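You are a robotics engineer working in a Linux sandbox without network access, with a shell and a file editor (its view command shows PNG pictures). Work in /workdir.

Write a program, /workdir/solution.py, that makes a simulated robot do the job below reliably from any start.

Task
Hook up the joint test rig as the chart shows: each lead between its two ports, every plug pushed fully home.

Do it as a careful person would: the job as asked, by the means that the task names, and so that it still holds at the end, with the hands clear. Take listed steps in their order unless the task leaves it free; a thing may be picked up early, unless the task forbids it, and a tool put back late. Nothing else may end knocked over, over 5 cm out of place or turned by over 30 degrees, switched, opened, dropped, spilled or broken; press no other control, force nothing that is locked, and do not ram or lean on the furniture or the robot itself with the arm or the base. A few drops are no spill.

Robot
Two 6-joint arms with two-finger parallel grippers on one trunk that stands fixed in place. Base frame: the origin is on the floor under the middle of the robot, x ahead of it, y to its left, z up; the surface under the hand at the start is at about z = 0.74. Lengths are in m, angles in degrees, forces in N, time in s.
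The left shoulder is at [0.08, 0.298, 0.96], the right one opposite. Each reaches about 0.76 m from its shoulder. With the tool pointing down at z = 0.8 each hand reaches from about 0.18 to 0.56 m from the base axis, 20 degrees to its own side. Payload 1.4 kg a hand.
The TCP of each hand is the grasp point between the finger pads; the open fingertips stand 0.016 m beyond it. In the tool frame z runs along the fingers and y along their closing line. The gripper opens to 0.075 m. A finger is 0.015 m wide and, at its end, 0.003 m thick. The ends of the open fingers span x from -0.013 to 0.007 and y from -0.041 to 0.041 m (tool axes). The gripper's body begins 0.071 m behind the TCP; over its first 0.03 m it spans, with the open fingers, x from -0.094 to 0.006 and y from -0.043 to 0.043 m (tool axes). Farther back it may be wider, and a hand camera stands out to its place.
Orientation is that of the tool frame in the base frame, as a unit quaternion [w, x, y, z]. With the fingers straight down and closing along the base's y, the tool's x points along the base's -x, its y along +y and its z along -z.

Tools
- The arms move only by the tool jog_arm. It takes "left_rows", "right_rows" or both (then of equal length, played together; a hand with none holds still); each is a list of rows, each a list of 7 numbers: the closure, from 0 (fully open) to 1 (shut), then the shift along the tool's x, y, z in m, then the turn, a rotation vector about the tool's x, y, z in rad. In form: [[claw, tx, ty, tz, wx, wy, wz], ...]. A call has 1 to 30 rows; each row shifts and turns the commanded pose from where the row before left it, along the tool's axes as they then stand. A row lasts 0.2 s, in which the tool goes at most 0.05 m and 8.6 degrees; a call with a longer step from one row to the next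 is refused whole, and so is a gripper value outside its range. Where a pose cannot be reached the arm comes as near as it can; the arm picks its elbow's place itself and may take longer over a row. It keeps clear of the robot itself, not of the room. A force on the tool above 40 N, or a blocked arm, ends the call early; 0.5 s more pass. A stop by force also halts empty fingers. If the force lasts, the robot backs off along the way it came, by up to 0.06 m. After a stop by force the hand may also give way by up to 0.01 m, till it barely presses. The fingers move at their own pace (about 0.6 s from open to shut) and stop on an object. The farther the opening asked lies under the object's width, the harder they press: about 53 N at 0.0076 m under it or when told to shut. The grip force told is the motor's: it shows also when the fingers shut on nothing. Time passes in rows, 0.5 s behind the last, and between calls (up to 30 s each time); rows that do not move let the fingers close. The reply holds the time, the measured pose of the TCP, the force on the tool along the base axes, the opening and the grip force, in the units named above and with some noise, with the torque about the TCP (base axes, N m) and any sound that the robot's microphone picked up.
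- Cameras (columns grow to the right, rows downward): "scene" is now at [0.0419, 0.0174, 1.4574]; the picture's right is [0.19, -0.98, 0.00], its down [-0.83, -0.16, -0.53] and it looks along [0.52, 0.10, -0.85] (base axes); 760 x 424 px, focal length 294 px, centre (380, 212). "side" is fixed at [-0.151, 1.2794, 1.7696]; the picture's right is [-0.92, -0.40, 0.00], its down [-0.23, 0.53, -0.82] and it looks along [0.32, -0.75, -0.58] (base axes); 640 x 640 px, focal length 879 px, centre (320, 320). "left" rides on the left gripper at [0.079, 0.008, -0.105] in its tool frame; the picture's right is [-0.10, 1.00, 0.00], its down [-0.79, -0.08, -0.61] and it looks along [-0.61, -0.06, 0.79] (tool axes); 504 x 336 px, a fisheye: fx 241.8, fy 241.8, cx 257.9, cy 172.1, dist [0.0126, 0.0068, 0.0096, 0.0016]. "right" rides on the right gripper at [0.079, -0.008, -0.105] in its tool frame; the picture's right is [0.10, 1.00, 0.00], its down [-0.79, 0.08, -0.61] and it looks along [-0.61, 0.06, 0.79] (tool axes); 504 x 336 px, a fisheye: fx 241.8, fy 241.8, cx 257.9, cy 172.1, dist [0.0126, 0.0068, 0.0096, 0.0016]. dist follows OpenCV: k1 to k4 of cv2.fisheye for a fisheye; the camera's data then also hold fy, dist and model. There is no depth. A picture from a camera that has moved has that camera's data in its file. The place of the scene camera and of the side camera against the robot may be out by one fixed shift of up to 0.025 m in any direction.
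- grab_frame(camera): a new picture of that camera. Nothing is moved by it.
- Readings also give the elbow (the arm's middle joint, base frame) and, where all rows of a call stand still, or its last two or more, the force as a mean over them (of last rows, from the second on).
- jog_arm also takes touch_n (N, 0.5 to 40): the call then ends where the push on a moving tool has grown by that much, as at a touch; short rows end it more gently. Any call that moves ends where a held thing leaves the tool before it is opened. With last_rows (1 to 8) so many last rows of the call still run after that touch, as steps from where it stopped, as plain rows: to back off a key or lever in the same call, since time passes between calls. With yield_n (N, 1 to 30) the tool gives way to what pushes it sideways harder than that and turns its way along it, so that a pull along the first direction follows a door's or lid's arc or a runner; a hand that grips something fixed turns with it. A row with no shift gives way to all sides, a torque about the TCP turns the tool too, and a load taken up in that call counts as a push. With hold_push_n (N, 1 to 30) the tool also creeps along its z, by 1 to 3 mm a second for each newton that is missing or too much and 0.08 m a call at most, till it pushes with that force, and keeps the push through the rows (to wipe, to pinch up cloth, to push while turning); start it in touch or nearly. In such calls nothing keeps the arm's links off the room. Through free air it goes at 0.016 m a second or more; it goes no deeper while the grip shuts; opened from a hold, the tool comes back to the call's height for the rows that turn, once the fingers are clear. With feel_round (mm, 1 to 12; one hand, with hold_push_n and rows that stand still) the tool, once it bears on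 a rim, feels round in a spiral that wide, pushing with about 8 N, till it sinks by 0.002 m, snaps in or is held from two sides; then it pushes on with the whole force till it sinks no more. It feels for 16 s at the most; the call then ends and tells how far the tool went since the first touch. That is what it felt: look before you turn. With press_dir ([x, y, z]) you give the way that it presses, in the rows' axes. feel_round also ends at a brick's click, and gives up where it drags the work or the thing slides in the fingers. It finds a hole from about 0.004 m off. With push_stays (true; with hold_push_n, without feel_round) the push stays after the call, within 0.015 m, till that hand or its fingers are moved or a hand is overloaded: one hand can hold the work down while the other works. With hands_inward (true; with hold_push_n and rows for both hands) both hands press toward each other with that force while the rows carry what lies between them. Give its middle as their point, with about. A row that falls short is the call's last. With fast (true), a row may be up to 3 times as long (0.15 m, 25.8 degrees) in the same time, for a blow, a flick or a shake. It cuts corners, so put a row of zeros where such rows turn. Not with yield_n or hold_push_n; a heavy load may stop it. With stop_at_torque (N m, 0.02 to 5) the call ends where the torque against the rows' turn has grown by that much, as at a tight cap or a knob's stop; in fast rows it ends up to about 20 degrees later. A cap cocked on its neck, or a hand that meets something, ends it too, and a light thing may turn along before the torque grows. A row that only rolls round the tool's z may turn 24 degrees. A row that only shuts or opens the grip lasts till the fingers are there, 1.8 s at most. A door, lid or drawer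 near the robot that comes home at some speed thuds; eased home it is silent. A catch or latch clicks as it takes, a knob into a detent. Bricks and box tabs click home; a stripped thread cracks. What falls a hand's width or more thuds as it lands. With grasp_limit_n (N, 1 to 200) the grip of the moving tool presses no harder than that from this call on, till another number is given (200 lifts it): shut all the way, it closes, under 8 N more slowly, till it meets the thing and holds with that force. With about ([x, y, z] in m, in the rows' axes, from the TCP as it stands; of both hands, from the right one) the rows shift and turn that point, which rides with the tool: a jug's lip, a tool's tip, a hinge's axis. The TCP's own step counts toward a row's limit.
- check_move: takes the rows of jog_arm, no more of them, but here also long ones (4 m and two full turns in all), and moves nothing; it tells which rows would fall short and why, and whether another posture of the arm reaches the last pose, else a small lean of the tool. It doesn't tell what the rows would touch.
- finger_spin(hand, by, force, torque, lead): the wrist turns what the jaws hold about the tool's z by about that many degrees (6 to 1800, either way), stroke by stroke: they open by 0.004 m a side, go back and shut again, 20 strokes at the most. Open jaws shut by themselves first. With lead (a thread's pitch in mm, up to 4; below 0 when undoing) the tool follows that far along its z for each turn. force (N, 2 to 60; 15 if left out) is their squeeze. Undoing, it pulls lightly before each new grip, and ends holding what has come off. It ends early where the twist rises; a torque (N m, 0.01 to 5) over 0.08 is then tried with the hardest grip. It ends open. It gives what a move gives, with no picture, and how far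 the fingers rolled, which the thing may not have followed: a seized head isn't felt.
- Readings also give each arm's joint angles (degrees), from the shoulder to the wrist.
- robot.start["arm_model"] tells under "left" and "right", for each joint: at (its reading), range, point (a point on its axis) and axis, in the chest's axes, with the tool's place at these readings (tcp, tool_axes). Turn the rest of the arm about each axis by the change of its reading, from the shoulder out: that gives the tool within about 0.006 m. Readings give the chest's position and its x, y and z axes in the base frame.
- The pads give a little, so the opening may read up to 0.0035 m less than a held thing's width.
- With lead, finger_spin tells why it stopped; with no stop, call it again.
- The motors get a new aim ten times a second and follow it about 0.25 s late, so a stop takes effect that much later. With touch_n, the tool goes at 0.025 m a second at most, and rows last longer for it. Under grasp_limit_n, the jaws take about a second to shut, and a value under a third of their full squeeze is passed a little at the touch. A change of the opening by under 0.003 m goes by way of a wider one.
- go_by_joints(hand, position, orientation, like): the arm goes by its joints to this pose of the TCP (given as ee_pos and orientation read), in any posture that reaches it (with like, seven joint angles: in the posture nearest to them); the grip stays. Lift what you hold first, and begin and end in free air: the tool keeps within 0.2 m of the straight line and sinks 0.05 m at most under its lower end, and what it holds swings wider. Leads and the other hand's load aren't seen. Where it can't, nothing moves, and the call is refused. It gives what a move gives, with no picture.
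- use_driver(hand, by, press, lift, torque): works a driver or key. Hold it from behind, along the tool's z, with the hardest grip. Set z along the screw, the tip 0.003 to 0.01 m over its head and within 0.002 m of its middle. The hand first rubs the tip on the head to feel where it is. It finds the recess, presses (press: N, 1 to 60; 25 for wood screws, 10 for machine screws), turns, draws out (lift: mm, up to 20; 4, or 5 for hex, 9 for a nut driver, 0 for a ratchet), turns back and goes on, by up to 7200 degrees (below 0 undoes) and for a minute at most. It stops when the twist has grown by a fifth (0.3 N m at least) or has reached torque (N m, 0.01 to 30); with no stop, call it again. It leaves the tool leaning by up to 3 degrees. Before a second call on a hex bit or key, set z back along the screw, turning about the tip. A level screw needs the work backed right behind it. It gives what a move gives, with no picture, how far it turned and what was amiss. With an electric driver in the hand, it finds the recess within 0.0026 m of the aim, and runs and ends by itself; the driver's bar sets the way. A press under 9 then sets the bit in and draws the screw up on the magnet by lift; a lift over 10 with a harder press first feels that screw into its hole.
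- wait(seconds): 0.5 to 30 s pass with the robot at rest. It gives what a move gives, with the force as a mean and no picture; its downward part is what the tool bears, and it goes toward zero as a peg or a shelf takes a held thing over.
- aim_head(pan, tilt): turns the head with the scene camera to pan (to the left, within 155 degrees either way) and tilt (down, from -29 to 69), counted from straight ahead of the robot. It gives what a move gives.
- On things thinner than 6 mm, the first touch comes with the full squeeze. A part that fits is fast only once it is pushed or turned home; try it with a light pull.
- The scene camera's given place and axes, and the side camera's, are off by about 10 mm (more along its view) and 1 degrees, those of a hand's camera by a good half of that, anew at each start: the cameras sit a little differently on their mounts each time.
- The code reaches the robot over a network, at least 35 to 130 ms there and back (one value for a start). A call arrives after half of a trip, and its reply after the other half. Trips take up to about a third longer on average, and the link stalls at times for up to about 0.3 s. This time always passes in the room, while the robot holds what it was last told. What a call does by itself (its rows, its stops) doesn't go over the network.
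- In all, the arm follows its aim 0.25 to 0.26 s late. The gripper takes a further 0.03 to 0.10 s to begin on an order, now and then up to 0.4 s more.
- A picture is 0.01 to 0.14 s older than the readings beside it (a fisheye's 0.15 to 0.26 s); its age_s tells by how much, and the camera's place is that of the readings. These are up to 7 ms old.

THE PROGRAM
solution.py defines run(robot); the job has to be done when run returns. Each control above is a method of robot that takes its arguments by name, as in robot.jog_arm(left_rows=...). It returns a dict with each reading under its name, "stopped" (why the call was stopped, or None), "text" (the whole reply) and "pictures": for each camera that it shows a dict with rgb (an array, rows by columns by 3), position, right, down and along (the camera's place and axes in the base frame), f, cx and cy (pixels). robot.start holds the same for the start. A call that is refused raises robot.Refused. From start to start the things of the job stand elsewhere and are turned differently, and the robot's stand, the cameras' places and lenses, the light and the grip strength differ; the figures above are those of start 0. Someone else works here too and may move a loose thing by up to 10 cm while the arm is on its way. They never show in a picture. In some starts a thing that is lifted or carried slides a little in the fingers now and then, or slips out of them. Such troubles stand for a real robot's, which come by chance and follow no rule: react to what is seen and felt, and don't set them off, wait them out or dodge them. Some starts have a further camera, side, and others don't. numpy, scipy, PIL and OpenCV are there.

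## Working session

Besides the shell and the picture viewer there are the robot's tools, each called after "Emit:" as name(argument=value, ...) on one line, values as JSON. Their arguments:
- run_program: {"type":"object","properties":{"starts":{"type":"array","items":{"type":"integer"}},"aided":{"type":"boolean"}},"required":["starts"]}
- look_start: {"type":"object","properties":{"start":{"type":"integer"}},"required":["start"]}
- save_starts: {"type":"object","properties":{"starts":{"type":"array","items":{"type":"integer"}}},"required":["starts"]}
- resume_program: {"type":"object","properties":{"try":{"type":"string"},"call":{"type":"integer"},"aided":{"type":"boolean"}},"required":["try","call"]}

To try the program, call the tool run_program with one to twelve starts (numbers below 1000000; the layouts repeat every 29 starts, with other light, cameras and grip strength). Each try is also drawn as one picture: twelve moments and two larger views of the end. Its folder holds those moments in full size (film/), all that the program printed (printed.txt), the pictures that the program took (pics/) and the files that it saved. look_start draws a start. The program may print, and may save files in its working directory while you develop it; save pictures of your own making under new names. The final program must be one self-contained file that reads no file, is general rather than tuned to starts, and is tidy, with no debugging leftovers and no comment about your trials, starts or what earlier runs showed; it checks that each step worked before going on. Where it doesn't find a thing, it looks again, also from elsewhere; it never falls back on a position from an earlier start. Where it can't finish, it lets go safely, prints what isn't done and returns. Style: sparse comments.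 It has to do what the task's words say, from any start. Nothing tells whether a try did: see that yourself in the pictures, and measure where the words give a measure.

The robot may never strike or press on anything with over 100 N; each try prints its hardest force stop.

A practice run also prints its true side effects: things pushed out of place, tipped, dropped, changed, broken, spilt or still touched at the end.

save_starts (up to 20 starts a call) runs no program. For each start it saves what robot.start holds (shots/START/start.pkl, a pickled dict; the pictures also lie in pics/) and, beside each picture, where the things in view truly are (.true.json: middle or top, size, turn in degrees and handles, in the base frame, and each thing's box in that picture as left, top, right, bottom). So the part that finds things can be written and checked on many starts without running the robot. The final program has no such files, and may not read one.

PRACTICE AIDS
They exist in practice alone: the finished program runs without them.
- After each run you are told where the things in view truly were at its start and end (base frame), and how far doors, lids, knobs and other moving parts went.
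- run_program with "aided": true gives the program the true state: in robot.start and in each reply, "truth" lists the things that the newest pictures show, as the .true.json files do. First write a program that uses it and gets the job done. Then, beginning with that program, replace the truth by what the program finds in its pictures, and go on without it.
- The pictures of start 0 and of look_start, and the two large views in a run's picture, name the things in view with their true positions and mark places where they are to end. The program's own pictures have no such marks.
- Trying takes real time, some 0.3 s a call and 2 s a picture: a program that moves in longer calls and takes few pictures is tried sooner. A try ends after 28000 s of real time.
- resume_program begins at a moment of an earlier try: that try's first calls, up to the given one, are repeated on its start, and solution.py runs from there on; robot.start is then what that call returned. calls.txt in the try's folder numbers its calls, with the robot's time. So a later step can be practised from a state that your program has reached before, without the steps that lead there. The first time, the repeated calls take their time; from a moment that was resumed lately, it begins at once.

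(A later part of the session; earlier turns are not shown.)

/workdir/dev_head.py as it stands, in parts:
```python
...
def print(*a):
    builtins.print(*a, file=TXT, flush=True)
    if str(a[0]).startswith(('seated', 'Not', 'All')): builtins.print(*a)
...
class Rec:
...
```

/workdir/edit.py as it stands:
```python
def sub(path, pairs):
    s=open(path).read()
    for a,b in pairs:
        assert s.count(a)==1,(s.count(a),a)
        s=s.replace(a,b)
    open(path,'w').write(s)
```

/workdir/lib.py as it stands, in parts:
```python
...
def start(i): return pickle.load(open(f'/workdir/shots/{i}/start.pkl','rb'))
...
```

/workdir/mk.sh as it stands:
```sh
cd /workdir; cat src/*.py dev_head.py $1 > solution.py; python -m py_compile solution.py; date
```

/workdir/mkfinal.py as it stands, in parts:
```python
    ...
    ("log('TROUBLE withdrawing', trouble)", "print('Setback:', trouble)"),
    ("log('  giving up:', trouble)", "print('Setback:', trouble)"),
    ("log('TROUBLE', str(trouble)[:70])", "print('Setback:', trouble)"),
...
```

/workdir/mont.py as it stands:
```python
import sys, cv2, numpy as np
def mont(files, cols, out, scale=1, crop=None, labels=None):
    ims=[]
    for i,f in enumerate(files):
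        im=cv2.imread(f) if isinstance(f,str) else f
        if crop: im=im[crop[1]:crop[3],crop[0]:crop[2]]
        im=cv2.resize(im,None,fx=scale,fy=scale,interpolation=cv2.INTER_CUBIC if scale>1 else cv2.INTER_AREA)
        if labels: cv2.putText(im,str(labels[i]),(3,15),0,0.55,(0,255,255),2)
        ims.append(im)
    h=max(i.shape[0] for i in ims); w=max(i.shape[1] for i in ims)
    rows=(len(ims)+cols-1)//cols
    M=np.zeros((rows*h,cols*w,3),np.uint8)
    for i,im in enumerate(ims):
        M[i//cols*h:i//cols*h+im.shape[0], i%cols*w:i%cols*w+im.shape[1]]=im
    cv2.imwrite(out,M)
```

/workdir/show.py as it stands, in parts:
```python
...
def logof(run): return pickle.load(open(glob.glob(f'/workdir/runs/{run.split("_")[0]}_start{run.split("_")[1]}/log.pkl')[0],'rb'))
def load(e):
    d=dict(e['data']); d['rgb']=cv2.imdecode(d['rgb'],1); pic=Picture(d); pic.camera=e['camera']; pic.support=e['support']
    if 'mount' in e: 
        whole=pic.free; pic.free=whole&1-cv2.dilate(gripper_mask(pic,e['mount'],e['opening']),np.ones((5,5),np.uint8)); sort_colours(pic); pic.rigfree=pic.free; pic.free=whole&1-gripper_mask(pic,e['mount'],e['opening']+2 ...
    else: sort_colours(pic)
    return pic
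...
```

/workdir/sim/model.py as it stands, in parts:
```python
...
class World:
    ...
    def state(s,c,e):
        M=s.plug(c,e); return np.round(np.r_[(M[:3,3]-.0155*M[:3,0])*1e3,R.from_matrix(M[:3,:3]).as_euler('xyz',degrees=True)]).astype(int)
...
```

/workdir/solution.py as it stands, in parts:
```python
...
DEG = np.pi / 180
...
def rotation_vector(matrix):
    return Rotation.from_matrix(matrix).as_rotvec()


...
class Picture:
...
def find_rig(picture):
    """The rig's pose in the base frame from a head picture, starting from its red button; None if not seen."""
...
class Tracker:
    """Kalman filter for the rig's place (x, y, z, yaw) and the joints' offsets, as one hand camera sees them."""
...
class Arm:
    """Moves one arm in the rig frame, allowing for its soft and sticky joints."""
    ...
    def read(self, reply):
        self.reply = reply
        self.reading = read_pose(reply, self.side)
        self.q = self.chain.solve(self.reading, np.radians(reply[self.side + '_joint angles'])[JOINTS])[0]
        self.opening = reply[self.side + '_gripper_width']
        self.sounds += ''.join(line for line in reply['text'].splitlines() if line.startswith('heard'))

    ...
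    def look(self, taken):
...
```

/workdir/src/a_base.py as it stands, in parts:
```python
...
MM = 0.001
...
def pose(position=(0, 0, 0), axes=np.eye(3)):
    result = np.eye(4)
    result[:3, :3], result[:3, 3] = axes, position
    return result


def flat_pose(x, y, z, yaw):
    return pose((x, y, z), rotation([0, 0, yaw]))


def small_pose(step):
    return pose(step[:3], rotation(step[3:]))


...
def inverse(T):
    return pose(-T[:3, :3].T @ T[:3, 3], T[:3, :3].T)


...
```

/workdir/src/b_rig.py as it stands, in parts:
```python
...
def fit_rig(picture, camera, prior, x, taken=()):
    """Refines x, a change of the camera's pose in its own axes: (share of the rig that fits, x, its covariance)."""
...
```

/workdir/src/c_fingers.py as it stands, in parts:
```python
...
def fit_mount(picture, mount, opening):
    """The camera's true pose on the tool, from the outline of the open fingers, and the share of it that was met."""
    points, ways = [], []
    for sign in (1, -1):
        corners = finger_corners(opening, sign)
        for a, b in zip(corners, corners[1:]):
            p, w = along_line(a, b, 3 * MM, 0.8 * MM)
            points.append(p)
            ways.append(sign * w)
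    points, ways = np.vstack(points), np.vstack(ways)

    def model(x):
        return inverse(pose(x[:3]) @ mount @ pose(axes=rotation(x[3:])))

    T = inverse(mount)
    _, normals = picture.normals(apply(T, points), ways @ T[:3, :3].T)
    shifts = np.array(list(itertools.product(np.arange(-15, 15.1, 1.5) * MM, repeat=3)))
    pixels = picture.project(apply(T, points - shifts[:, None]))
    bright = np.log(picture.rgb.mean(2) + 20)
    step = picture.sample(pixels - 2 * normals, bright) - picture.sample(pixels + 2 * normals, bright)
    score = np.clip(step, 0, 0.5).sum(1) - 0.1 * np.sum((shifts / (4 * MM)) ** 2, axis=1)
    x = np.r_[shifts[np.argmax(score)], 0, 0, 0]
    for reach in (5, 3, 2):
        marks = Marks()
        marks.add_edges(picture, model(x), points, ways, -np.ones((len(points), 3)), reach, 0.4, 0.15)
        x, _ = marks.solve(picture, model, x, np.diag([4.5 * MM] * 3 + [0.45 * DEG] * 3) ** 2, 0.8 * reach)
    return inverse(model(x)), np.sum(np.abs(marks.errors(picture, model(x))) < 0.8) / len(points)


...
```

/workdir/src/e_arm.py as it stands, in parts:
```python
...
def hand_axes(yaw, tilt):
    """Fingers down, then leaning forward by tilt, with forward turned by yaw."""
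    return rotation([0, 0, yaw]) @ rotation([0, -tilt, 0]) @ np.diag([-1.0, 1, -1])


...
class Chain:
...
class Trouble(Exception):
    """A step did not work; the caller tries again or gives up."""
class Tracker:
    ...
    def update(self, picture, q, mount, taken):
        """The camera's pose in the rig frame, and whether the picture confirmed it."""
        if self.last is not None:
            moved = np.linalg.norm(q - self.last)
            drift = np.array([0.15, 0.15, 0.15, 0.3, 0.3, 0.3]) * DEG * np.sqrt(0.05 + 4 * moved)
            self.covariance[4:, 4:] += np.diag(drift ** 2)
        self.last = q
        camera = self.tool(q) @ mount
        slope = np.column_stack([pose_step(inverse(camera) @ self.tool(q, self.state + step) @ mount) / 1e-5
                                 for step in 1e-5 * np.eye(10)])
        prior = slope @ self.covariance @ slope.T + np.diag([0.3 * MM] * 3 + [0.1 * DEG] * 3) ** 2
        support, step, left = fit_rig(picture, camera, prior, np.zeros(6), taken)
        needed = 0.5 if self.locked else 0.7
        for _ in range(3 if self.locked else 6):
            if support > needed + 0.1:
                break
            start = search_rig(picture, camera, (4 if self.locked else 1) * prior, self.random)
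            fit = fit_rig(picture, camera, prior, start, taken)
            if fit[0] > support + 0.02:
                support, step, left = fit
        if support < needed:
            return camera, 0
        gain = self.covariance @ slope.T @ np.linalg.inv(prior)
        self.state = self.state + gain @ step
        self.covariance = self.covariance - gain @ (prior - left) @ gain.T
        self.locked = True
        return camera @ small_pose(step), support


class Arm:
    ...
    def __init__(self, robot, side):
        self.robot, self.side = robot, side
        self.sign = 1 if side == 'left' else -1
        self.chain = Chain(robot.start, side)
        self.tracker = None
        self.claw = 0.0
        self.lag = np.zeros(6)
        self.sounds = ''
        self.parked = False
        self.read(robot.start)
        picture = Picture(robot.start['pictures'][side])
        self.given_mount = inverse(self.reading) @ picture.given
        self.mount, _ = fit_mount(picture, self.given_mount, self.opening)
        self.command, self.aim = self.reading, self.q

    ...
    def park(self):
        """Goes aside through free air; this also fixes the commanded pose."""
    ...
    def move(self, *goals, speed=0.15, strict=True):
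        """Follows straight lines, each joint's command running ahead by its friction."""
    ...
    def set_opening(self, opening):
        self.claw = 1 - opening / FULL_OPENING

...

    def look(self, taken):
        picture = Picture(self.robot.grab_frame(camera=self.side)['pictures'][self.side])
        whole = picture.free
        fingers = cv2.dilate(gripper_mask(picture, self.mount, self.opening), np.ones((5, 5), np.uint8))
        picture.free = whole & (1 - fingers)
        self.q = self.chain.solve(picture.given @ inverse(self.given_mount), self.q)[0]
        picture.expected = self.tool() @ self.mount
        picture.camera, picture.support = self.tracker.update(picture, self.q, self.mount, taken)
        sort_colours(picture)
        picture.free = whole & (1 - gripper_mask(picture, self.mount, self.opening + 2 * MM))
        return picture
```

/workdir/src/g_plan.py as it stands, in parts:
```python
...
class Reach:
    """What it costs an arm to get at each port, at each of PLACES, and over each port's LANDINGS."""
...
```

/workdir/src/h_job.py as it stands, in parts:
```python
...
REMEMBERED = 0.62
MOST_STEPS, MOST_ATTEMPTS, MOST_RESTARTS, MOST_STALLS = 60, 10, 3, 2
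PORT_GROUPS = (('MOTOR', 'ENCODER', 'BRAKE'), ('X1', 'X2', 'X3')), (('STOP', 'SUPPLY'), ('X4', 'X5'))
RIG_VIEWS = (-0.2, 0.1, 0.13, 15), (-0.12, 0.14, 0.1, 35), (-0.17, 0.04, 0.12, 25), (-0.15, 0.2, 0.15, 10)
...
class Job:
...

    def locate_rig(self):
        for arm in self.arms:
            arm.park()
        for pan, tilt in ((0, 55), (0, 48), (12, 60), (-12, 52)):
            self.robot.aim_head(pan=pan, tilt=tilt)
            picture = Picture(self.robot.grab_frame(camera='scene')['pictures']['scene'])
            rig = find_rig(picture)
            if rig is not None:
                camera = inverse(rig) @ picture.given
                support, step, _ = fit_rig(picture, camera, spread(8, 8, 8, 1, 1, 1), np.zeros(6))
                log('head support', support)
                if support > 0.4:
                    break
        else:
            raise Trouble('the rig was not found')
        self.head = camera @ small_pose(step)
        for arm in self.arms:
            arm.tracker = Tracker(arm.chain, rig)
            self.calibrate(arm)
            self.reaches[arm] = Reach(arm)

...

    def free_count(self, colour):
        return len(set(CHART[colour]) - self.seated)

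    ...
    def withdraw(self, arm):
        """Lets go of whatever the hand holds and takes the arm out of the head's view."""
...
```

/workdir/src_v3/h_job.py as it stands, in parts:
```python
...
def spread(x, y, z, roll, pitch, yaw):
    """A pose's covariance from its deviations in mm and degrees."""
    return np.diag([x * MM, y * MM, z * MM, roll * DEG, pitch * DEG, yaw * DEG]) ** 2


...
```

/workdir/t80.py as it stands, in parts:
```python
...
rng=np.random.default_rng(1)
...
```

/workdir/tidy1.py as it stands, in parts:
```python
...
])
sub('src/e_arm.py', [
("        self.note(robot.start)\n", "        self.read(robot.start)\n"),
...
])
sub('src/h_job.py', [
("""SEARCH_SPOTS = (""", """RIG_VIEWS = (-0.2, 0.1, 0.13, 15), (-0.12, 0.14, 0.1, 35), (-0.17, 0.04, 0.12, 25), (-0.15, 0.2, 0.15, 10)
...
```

View /workdir/v/a.png

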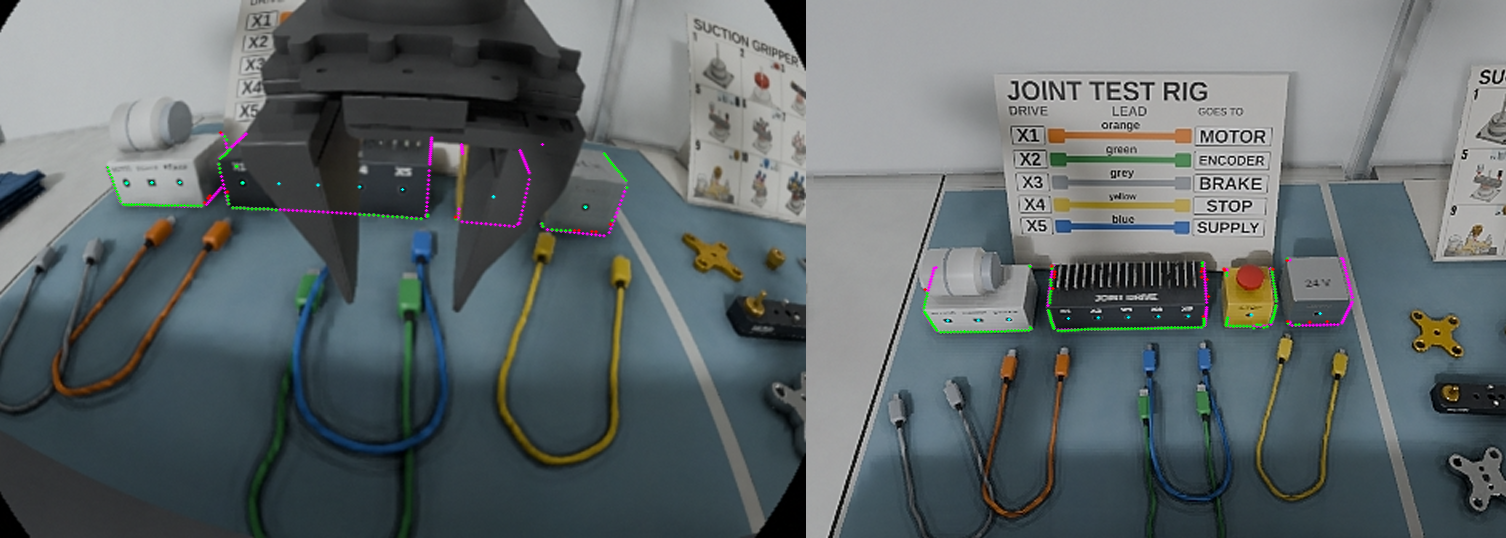

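```bash
cd /workdir && cat > t82.py <<'EOF'
from lib import *
from show import logof, load
def fmt(T): return np.round(np.r_[T[:3,3]*1e3, rotation_vector(T[:3,:3])/DEG],1)
st=start(327); st2=pickle.load(open('runs/034_start327/start.pkl','rb'))
print('start pics identical', np.array_equal(st['pictures']['right']['rgb'], st2['pictures']['right']['rgb']), np.abs(st['pictures']['right']['rgb'].astype(int)-st2['pictures']['right']['rgb']).mean())
a=pickle.load(open('runs/035_start327/state.pkl','rb')); b=pickle.load(open('runs/036_start327/state.pkl','rb'))
rig=find_rig(Picture(a['pictures']['scene']))
class R: start=st
arm=Arm(R,'right'); rng=np.random.default_rng(0); mount=arm.mount
class R2:
    def grab_frame(s,camera):
        d=dict(b['pictures']['right']); d['rgb']=np.clip(d['rgb']+rng.normal(0,s.noise,d['rgb'].shape),0,255).astype(np.uint8); return {'pictures':{'right':d}}
arm.robot=R2()
for name,m,noise in (('fitted',mount,0),('fitted',mount,3),('fitted',mount,8),('given',arm.given_mount,0)):
    out=[]
    for seed in range(12):
        arm.mount=m; arm.robot.noise=noise; arm.tracker=Tracker(arm.chain,rig); arm.tracker.random=np.random.default_rng(seed); arm.read(b); out.append(arm.look(set()).support)
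    print(name,noise,np.round(out,2))
EOF
python t82.py; grep -c . runs/032_start327/solution.py; md5sum runs/032_start327/solution.py; for s in 324 325 326 328; do sed -n '1p;5,14p' runs/032_start$s/calls.txt | awk '{printf "%s ", $2}'; echo; done
```

```text
start pics identical True 0.0
fitted 0 [0.82 0.82 0.81 0.81 0.82 0.   0.   0.   0.82 0.82 0.   0.  ]
fitted 3 [0.82 0.   0.   0.82 0.   0.   0.82 0.   0.81 0.81 0.82 0.81]
fitted 8 [0.83 0.72 0.   0.74 0.83 0.82 0.82 0.81 0.83 0.82 0.82 0.  ]
given 0 [0.   0.   0.   0.   0.   0.78 0.78 0.   0.   0.   0.   0.  ]
1680
2b80a6563060332958176c5b02bca53e  runs/032_start327/solution.py
2.0 9.1 9.2 15.1 15.2 17.4 19.1 24.3 24.4 27.5 27.6 
2.0 8.6 8.7 11.0 11.1 13.2 14.6 20.0 20.1 22.9 22.9 
1.6 8.0 8.0 13.8 13.9 16.3 17.7 23.0 23.1 25.5 25.6 
1.8 7.7 7.7 14.0 14.1 16.3 17.5 22.4 22.5 24.9 24.9 
```

```bash
cd /workdir && cp -r src src_v8 && cat > tidy3.py <<'EOF'
from edit import sub
sub('src/c_fingers.py', [
("    shifts = np.array(list(itertools.product(np.arange(-15, 15.1, 1.5) * MM, repeat=3)))\n",
 "    shifts = np.array(list(itertools.product(*[np.arange(-reach, reach + 1, 1.5) * MM for reach in (15, 15, 21)])))\n")])
sub('src/e_arm.py', [
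("""        for _ in range(3 if self.locked else 6):
            if support > needed + 0.1:
""", """        for tries in range(3 if self.locked else 24):
            if support > needed + 0.1 * (tries < 6):
"""),
("        self.mount, _ = fit_mount(picture, self.given_mount, self.opening)\n",
 "        self.mount, self.mount_match = fit_mount(picture, self.given_mount, self.opening)\n"),
("""    def look(self, taken):
        picture = Picture(self.robot.grab_frame(camera=self.side)['pictures'][self.side])
""", """    def photograph(self):
        return Picture(self.robot.grab_frame(camera=self.side)['pictures'][self.side])

    def check_mount(self):
        \"\"\"Fits the camera's place on the hand anew if the fingers have not shown well so far.\"\"\"
        if self.mount_match < 0.6:
            mount, match = fit_mount(self.photograph(), self.given_mount, self.opening)
            if match > self.mount_match:
                self.mount, self.mount_match = mount, match

    def look(self, taken):
        picture = self.photograph()
"""),
])
s = open('src/h_job.py').read()
a, b = s.index("    def locate_rig(self):"), s.index("    def free_count(self, colour):")
s = s[:a] + '''    def aim_at_rig(self):
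        """Turns the head till it sees the rig; gives the rig's rough pose in the base frame."""
        for pan, tilt in ((0, 55), (0, 48), (12, 60), (-12, 52)):
            self.robot.aim_head(pan=pan, tilt=tilt)
            picture = Picture(self.robot.grab_frame(camera='scene')['pictures']['scene'])
            rig = find_rig(picture)
            if rig is not None:
                camera = inverse(rig) @ picture.given
                support, step, _ = fit_rig(picture, camera, spread(8, 8, 8, 1, 1, 1), np.zeros(6))
                log('head support', support)
                if support > 0.4:
                    self.head = camera @ small_pose(step)
                    return rig
        raise Trouble('the head does not find the rig')

    def calibrate(self, arm, rig):
        """Looks at the rig from a few sides; True once the hand camera has pinned it down twice."""
        arm.check_mount()
        arm.tracker = Tracker(arm.chain, rig)
        arm.set_opening(40 * MM)
        good = 0
        for x, y, z, tilt in RIG_VIEWS:
            arm.move(pose((x, y * arm.sign, z), hand_axes(0, tilt * DEG)), speed=0.22, strict=False)
            good += arm.look(self.seated).support > 0
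            if good == 2:
                break
        self.withdraw(arm)
        return good == 2

    def locate_rig(self):
        """Finds the rig with the head and then with each hand, which starts from what the other hand has found."""
        for _ in range(MOST_ROUNDS):
            try:
                for arm in self.arms:
                    arm.park()
                rough = self.aim_at_rig()
                for arm in self.arms:
                    rig = next((other.tracker.rig() for other in self.reaches), rough)
                    if arm not in self.reaches and self.calibrate(arm, rig):
                        self.reaches[arm] = Reach(arm)
            except Trouble as trouble:
                log('TROUBLE locating', trouble)
            if len(self.reaches) == len(self.arms):
                return
        raise Trouble('the rig was not found')

''' + s[b:]
s = s.replace("MOST_STEPS, MOST_ATTEMPTS, MOST_RESTARTS, MOST_STALLS = 60, 10, 3, 2", "MOST_ROUNDS, MOST_STEPS, MOST_ATTEMPTS, MOST_RESTARTS, MOST_STALLS = 4, 60, 10, 3, 2")
open('src/h_job.py', 'w').write(s)
sub('mkfinal.py', [("""    ("log('  giving up:', trouble)",""", """    ("log('TROUBLE locating', trouble)", "print('Setback:', trouble)"),
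    ("log('  giving up:', trouble)",""")])
EOF
python tidy3.py && time python t82.py && python t80.py | tail -4 && cat > t83.py <<'EOF'
from lib import *
from show import logof, load
def fmt(T): return np.round(np.r_[T[:3,3]*1e3, rotation_vector(T[:3,:3])/DEG],1)
st=start(327); L=logof('034_327'); rng=np.random.default_rng(0)
for e in L[:4]:
    pic=load(e); pic.free=pic.rigfree; chain=Chain(st,e['side']); out=[]; t=time.time()
    for k in range(10):
        rig=flat_pose(*(e['state'][:3]+np.r_[rng.normal(0,.02,2),0]),rng.normal(0,1.5*DEG))
        tr=Tracker(chain,rig); tr.random=np.random.default_rng(k); cam,s=tr.update(pic,e['q'],e['mount'],set())
        out.append((s,np.linalg.norm((cam-e['camera'])[:3,3])*1e3 if s else -1))
    out=np.array(out); print(e['side'],'support',out[:,0],'off mm',np.round(out[:,1],1),round(time.time()-t))
EOF
python t83.py
```

```text
start pics identical True 0.0
fitted 0 [0.82 0.82 0.81 0.81 0.82 0.   0.82 0.82 0.82 0.82 0.82 0.82]
fitted 3 [0.82 0.81 0.82 0.82 0.83 0.81 0.82 0.82 0.81 0.81 0.82 0.81]
fitted 8 [0.83 0.72 0.82 0.74 0.83 0.82 0.82 0.81 0.83 0.82 0.82 0.83]
given 0 [0.   0.   0.   0.   0.   0.78 0.78 0.   0.   0.78 0.78 0.  ]
mean [-0.25 -0.74  0.3  -0.67  0.01  0.39  0.18  0.07  0.01  0.85]
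std [4.28 3.15 5.71 3.14 3.46 6.24 0.25 0.22 0.36 0.07]
absmax [ 8.    8.57 15.01  8.    9.2  16.3   0.8   0.6   1.    1.  ]
support [0.6  0.74 0.74 0.75 0.75 0.79 0.79 0.79 0.8  0.81]
left support [0.8 0.8 0.8 0.8 0.8 0.8 0.8 0.8 0.8 0.8] off mm [1.1 1.2 4.3 0.9 2.6 0.2 1.3 3.1 2.3 0.4] 4
left support [0.82 0.82 0.82 0.82 0.82 0.82 0.82 0.82 0.81 0.82] off mm [0.5 0.5 0.2 1.2 1.  0.1 1.3 0.6 0.7 0.6] 1
right support [0.82 0.82 0.74 0.82 0.82 0.82 0.82 0.81 0.82 0.82] off mm [ 0.8  1.3 11.4  1.5  3.   0.4  2.7  0.9  0.2  3.4] 5
right support [0.86 0.87 0.86 0.87 0.87 0.87 0.87 0.86 0.86 0.86] off mm [1.3 0.8 1.6 0.4 1.1 0.4 0.1 1.4 1.6 1.7] 4
real	1m20.822s
user	1m22.930s
sys	0m2.035s
```

```bash
cd /workdir && cat > dev_cal2.py <<'EOF'


_cal = Job.calibrate
COUNT = []
def calibrate(self, arm, rig):
    old, match = arm.mount, arm.mount_match
    arm.mount_match = 0
    ok = _cal(self, arm, rig)
    builtins.print(arm.side, ok, 'match', round(match, 2), round(arm.mount_match, 2), 'mount change', fmt(inverse(old) @ arm.mount), 'rig', np.round(arm.tracker.state[:3] / MM))
    COUNT.append(1)
    return ok and len(COUNT) > 1
Job.calibrate = calibrate
def run(robot):
    CUR['rec'] = Rec(robot)
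    job = Job(CUR['rec']); job.locate_rig()
    builtins.print('calibration only:', [a.side for a in job.reaches])
EOF
sh mk.sh dev_cal2.py
```

```text
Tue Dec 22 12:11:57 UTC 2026
```

Emit:
run_program(starts=[327,312])

```text
start 327: the program ran to its end; ended at 35 s after 29 calls; force stops 0; side effects: none; picture: runs/037_start327/film.png
truly, at the start (base frame, m): orange lead middle [0.307, 0.196, 0.746]; orange plug middle [0.433, 0.23, 0.748], turned -93.0 degrees; orange plug middle [0.434, 0.153, 0.748], turned -92.0 degrees; green lead middle [0.243, -0.015, 0.744]; green plug middle [0.367, 0.033, 0.748], turned -86.0 degrees; green plug middle [0.372, -0.047, 0.748], turned -86.0 degrees; grey lead middle [0.265, 0.285, 0.745]; grey plug middle [0.368, 0.376, 0.748], turned -68.0 degrees; grey plug middle [0.388, 0.303, 0.749], turned -59.0 degrees; yellow lead middle [0.32, -0.168, 0.744]; yellow plug middle [0.453, -0.173, 0.748], turned -110.0 degrees; yellow plug middle [0.426, -0.248, 0.748], turned -110.0 degrees; blue lead middle [0.315, -0.024, 0.752]; blue plug middle [0.438, 0.027, 0.748], turned -88.0 degrees; blue plug middle [0.439, -0.052, 0.748], turned -89.0 degrees; manifold middle [0.258, -0.398, 0.746], turned -80.0 degrees
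truly, at the end (base frame, m): orange lead middle [0.307, 0.196, 0.746]; orange plug middle [0.433, 0.23, 0.748], turned -93.0 degrees; orange plug middle [0.434, 0.153, 0.748], turned -92.0 degrees; green lead middle [0.243, -0.015, 0.744]; green plug middle [0.367, 0.033, 0.748], turned -86.0 degrees; green plug middle [0.372, -0.047, 0.748], turned -86.0 degrees; grey lead middle [0.265, 0.285, 0.745]; grey plug middle [0.368, 0.376, 0.748], turned -68.0 degrees; grey plug middle [0.388, 0.303, 0.749], turned -59.0 degrees; yellow lead middle [0.32, -0.168, 0.744]; yellow plug middle [0.453, -0.173, 0.748], turned -110.0 degrees; yellow plug middle [0.426, -0.248, 0.748], turned -110.0 degrees; blue lead middle [0.315, -0.024, 0.752]; blue plug middle [0.438, 0.027, 0.748], turned -88.0 degrees; blue plug middle [0.439, -0.052, 0.748], turned -89.0 degrees; manifold middle [0.258, -0.398, 0.746], turned -80.0 degrees
left True match 0.7 0.88 mount change [-0.4 -0.2 0.0 -0.1 0.1 -0.1] rig [491.  54. 738.]
right True match 0.92 0.98 mount change [-0.1 0.0 -0.0 0.0 0.0 -0.0] rig [489.  63. 740.]
left True match 0.88 0.89 mount change [0.6 1.0 0.8 0.5 -0.3 -0.3] rig [495.  58. 739.]
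calibration only: ['right', 'left']

start 312: the program ran to its end; ended at 36 s after 29 calls; force stops 0; side effects: none; picture: runs/037_start312/film.png
truly, at the start (base frame, m): orange lead middle [0.317, 0.157, 0.745]; orange plug middle [0.448, 0.182, 0.748], turned -96.0 degrees; orange plug middle [0.438, 0.101, 0.748], turned -99.0 degrees; green lead middle [0.356, -0.185, 0.745]; green plug middle [0.449, -0.095, 0.748], turned -63.0 degrees; green plug middle [0.486, -0.155, 0.748], turned -62.0 degrees; grey lead middle [0.337, 0.242, 0.745]; grey plug middle [0.443, 0.322, 0.748], turned -70.0 degrees; grey plug middle [0.47, 0.247, 0.749], turned -72.0 degrees; yellow lead middle [0.321, -0.234, 0.744]; yellow plug middle [0.453, -0.205, 0.749], turned -97.0 degrees; yellow plug middle [0.438, -0.304, 0.748], turned -101.0 degrees; blue lead middle [0.341, 0.02, 0.744]; blue plug middle [0.472, 0.041, 0.748], turned -99.0 degrees; blue plug middle [0.46, -0.038, 0.748], turned -99.0 degrees; manifold middle [0.308, -0.448, 0.746], turned -80.0 degrees
truly, at the end (base frame, m): orange lead middle [0.317, 0.157, 0.745]; orange plug middle [0.448, 0.182, 0.748], turned -96.0 degrees; orange plug middle [0.438, 0.101, 0.748], turned -99.0 degrees; green lead middle [0.356, -0.185, 0.745]; green plug middle [0.449, -0.095, 0.748], turned -63.0 degrees; green plug middle [0.486, -0.155, 0.748], turned -62.0 degrees; grey lead middle [0.337, 0.242, 0.745]; grey plug middle [0.443, 0.322, 0.748], turned -70.0 degrees; grey plug middle [0.47, 0.247, 0.749], turned -72.0 degrees; yellow lead middle [0.321, -0.234, 0.744]; yellow plug middle [0.453, -0.205, 0.749], turned -97.0 degrees; yellow plug middle [0.438, -0.304, 0.748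], turned -101.0 degrees; blue lead middle [0.341, 0.02, 0.744]; blue plug middle [0.472, 0.041, 0.748], turned -99.0 degrees; blue plug middle [0.46, -0.038, 0.748], turned -99.0 degrees; manifold middle [0.308, -0.448, 0.746], turned -80.0 degrees
left True match 0.87 0.98 mount change [-0.1 0.3 0.1 0.2 0.1 -0.0] rig [520.   5. 741.]
right True match 0.99 0.94 mount change [0.4 -0.0 -0.1 -0.0 -0.2 0.0] rig [546.  12. 739.]
left True match 0.98 0.9 mount change [0.3 0.1 0.8 0.1 -0.2 -0.2] rig [521.   7. 740.]
calibration only: ['right', 'left']
```

```bash
cd /workdir && cat > tidy4.py <<'EOF'
from edit import sub
sub('src/e_arm.py', [("        if self.mount_match < 0.6:\n", "        if self.mount_match < 0.75:\n")])
sub('src/h_job.py', [
('''        """Finds the rig with the head and then with each hand, which starts from what the other hand has found."""
        for _ in range(MOST_ROUNDS):
''', '''        """Finds the rig with the head and then with each hand; a hand that fails next starts from the other's find."""
        for attempt in range(MOST_ROUNDS):
'''),
("""                    rig = next((other.tracker.rig() for other in self.reaches), rough)
                    if arm not in self.reaches and self.calibrate(arm, rig):
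""", """                    guesses = [rough] + [other.tracker.rig() for other in self.reaches]
                    if arm not in self.reaches and self.calibrate(arm, guesses[attempt % len(guesses)]):
""")])
EOF
python tidy4.py && python mkfinal.py && python -c "import solution" && cp solution.py final_v9.py && cp -r src src_v9 && md5sum solution.py && diff final_v8.py final_v9.py | grep -c '^[<>]' && grep -n "open(\|pickle\|truth" solution.py
```

```text
2024 lines; longest 120
b6a8de079c325d86f068cfa4dadf0f2d  solution.py
66
```

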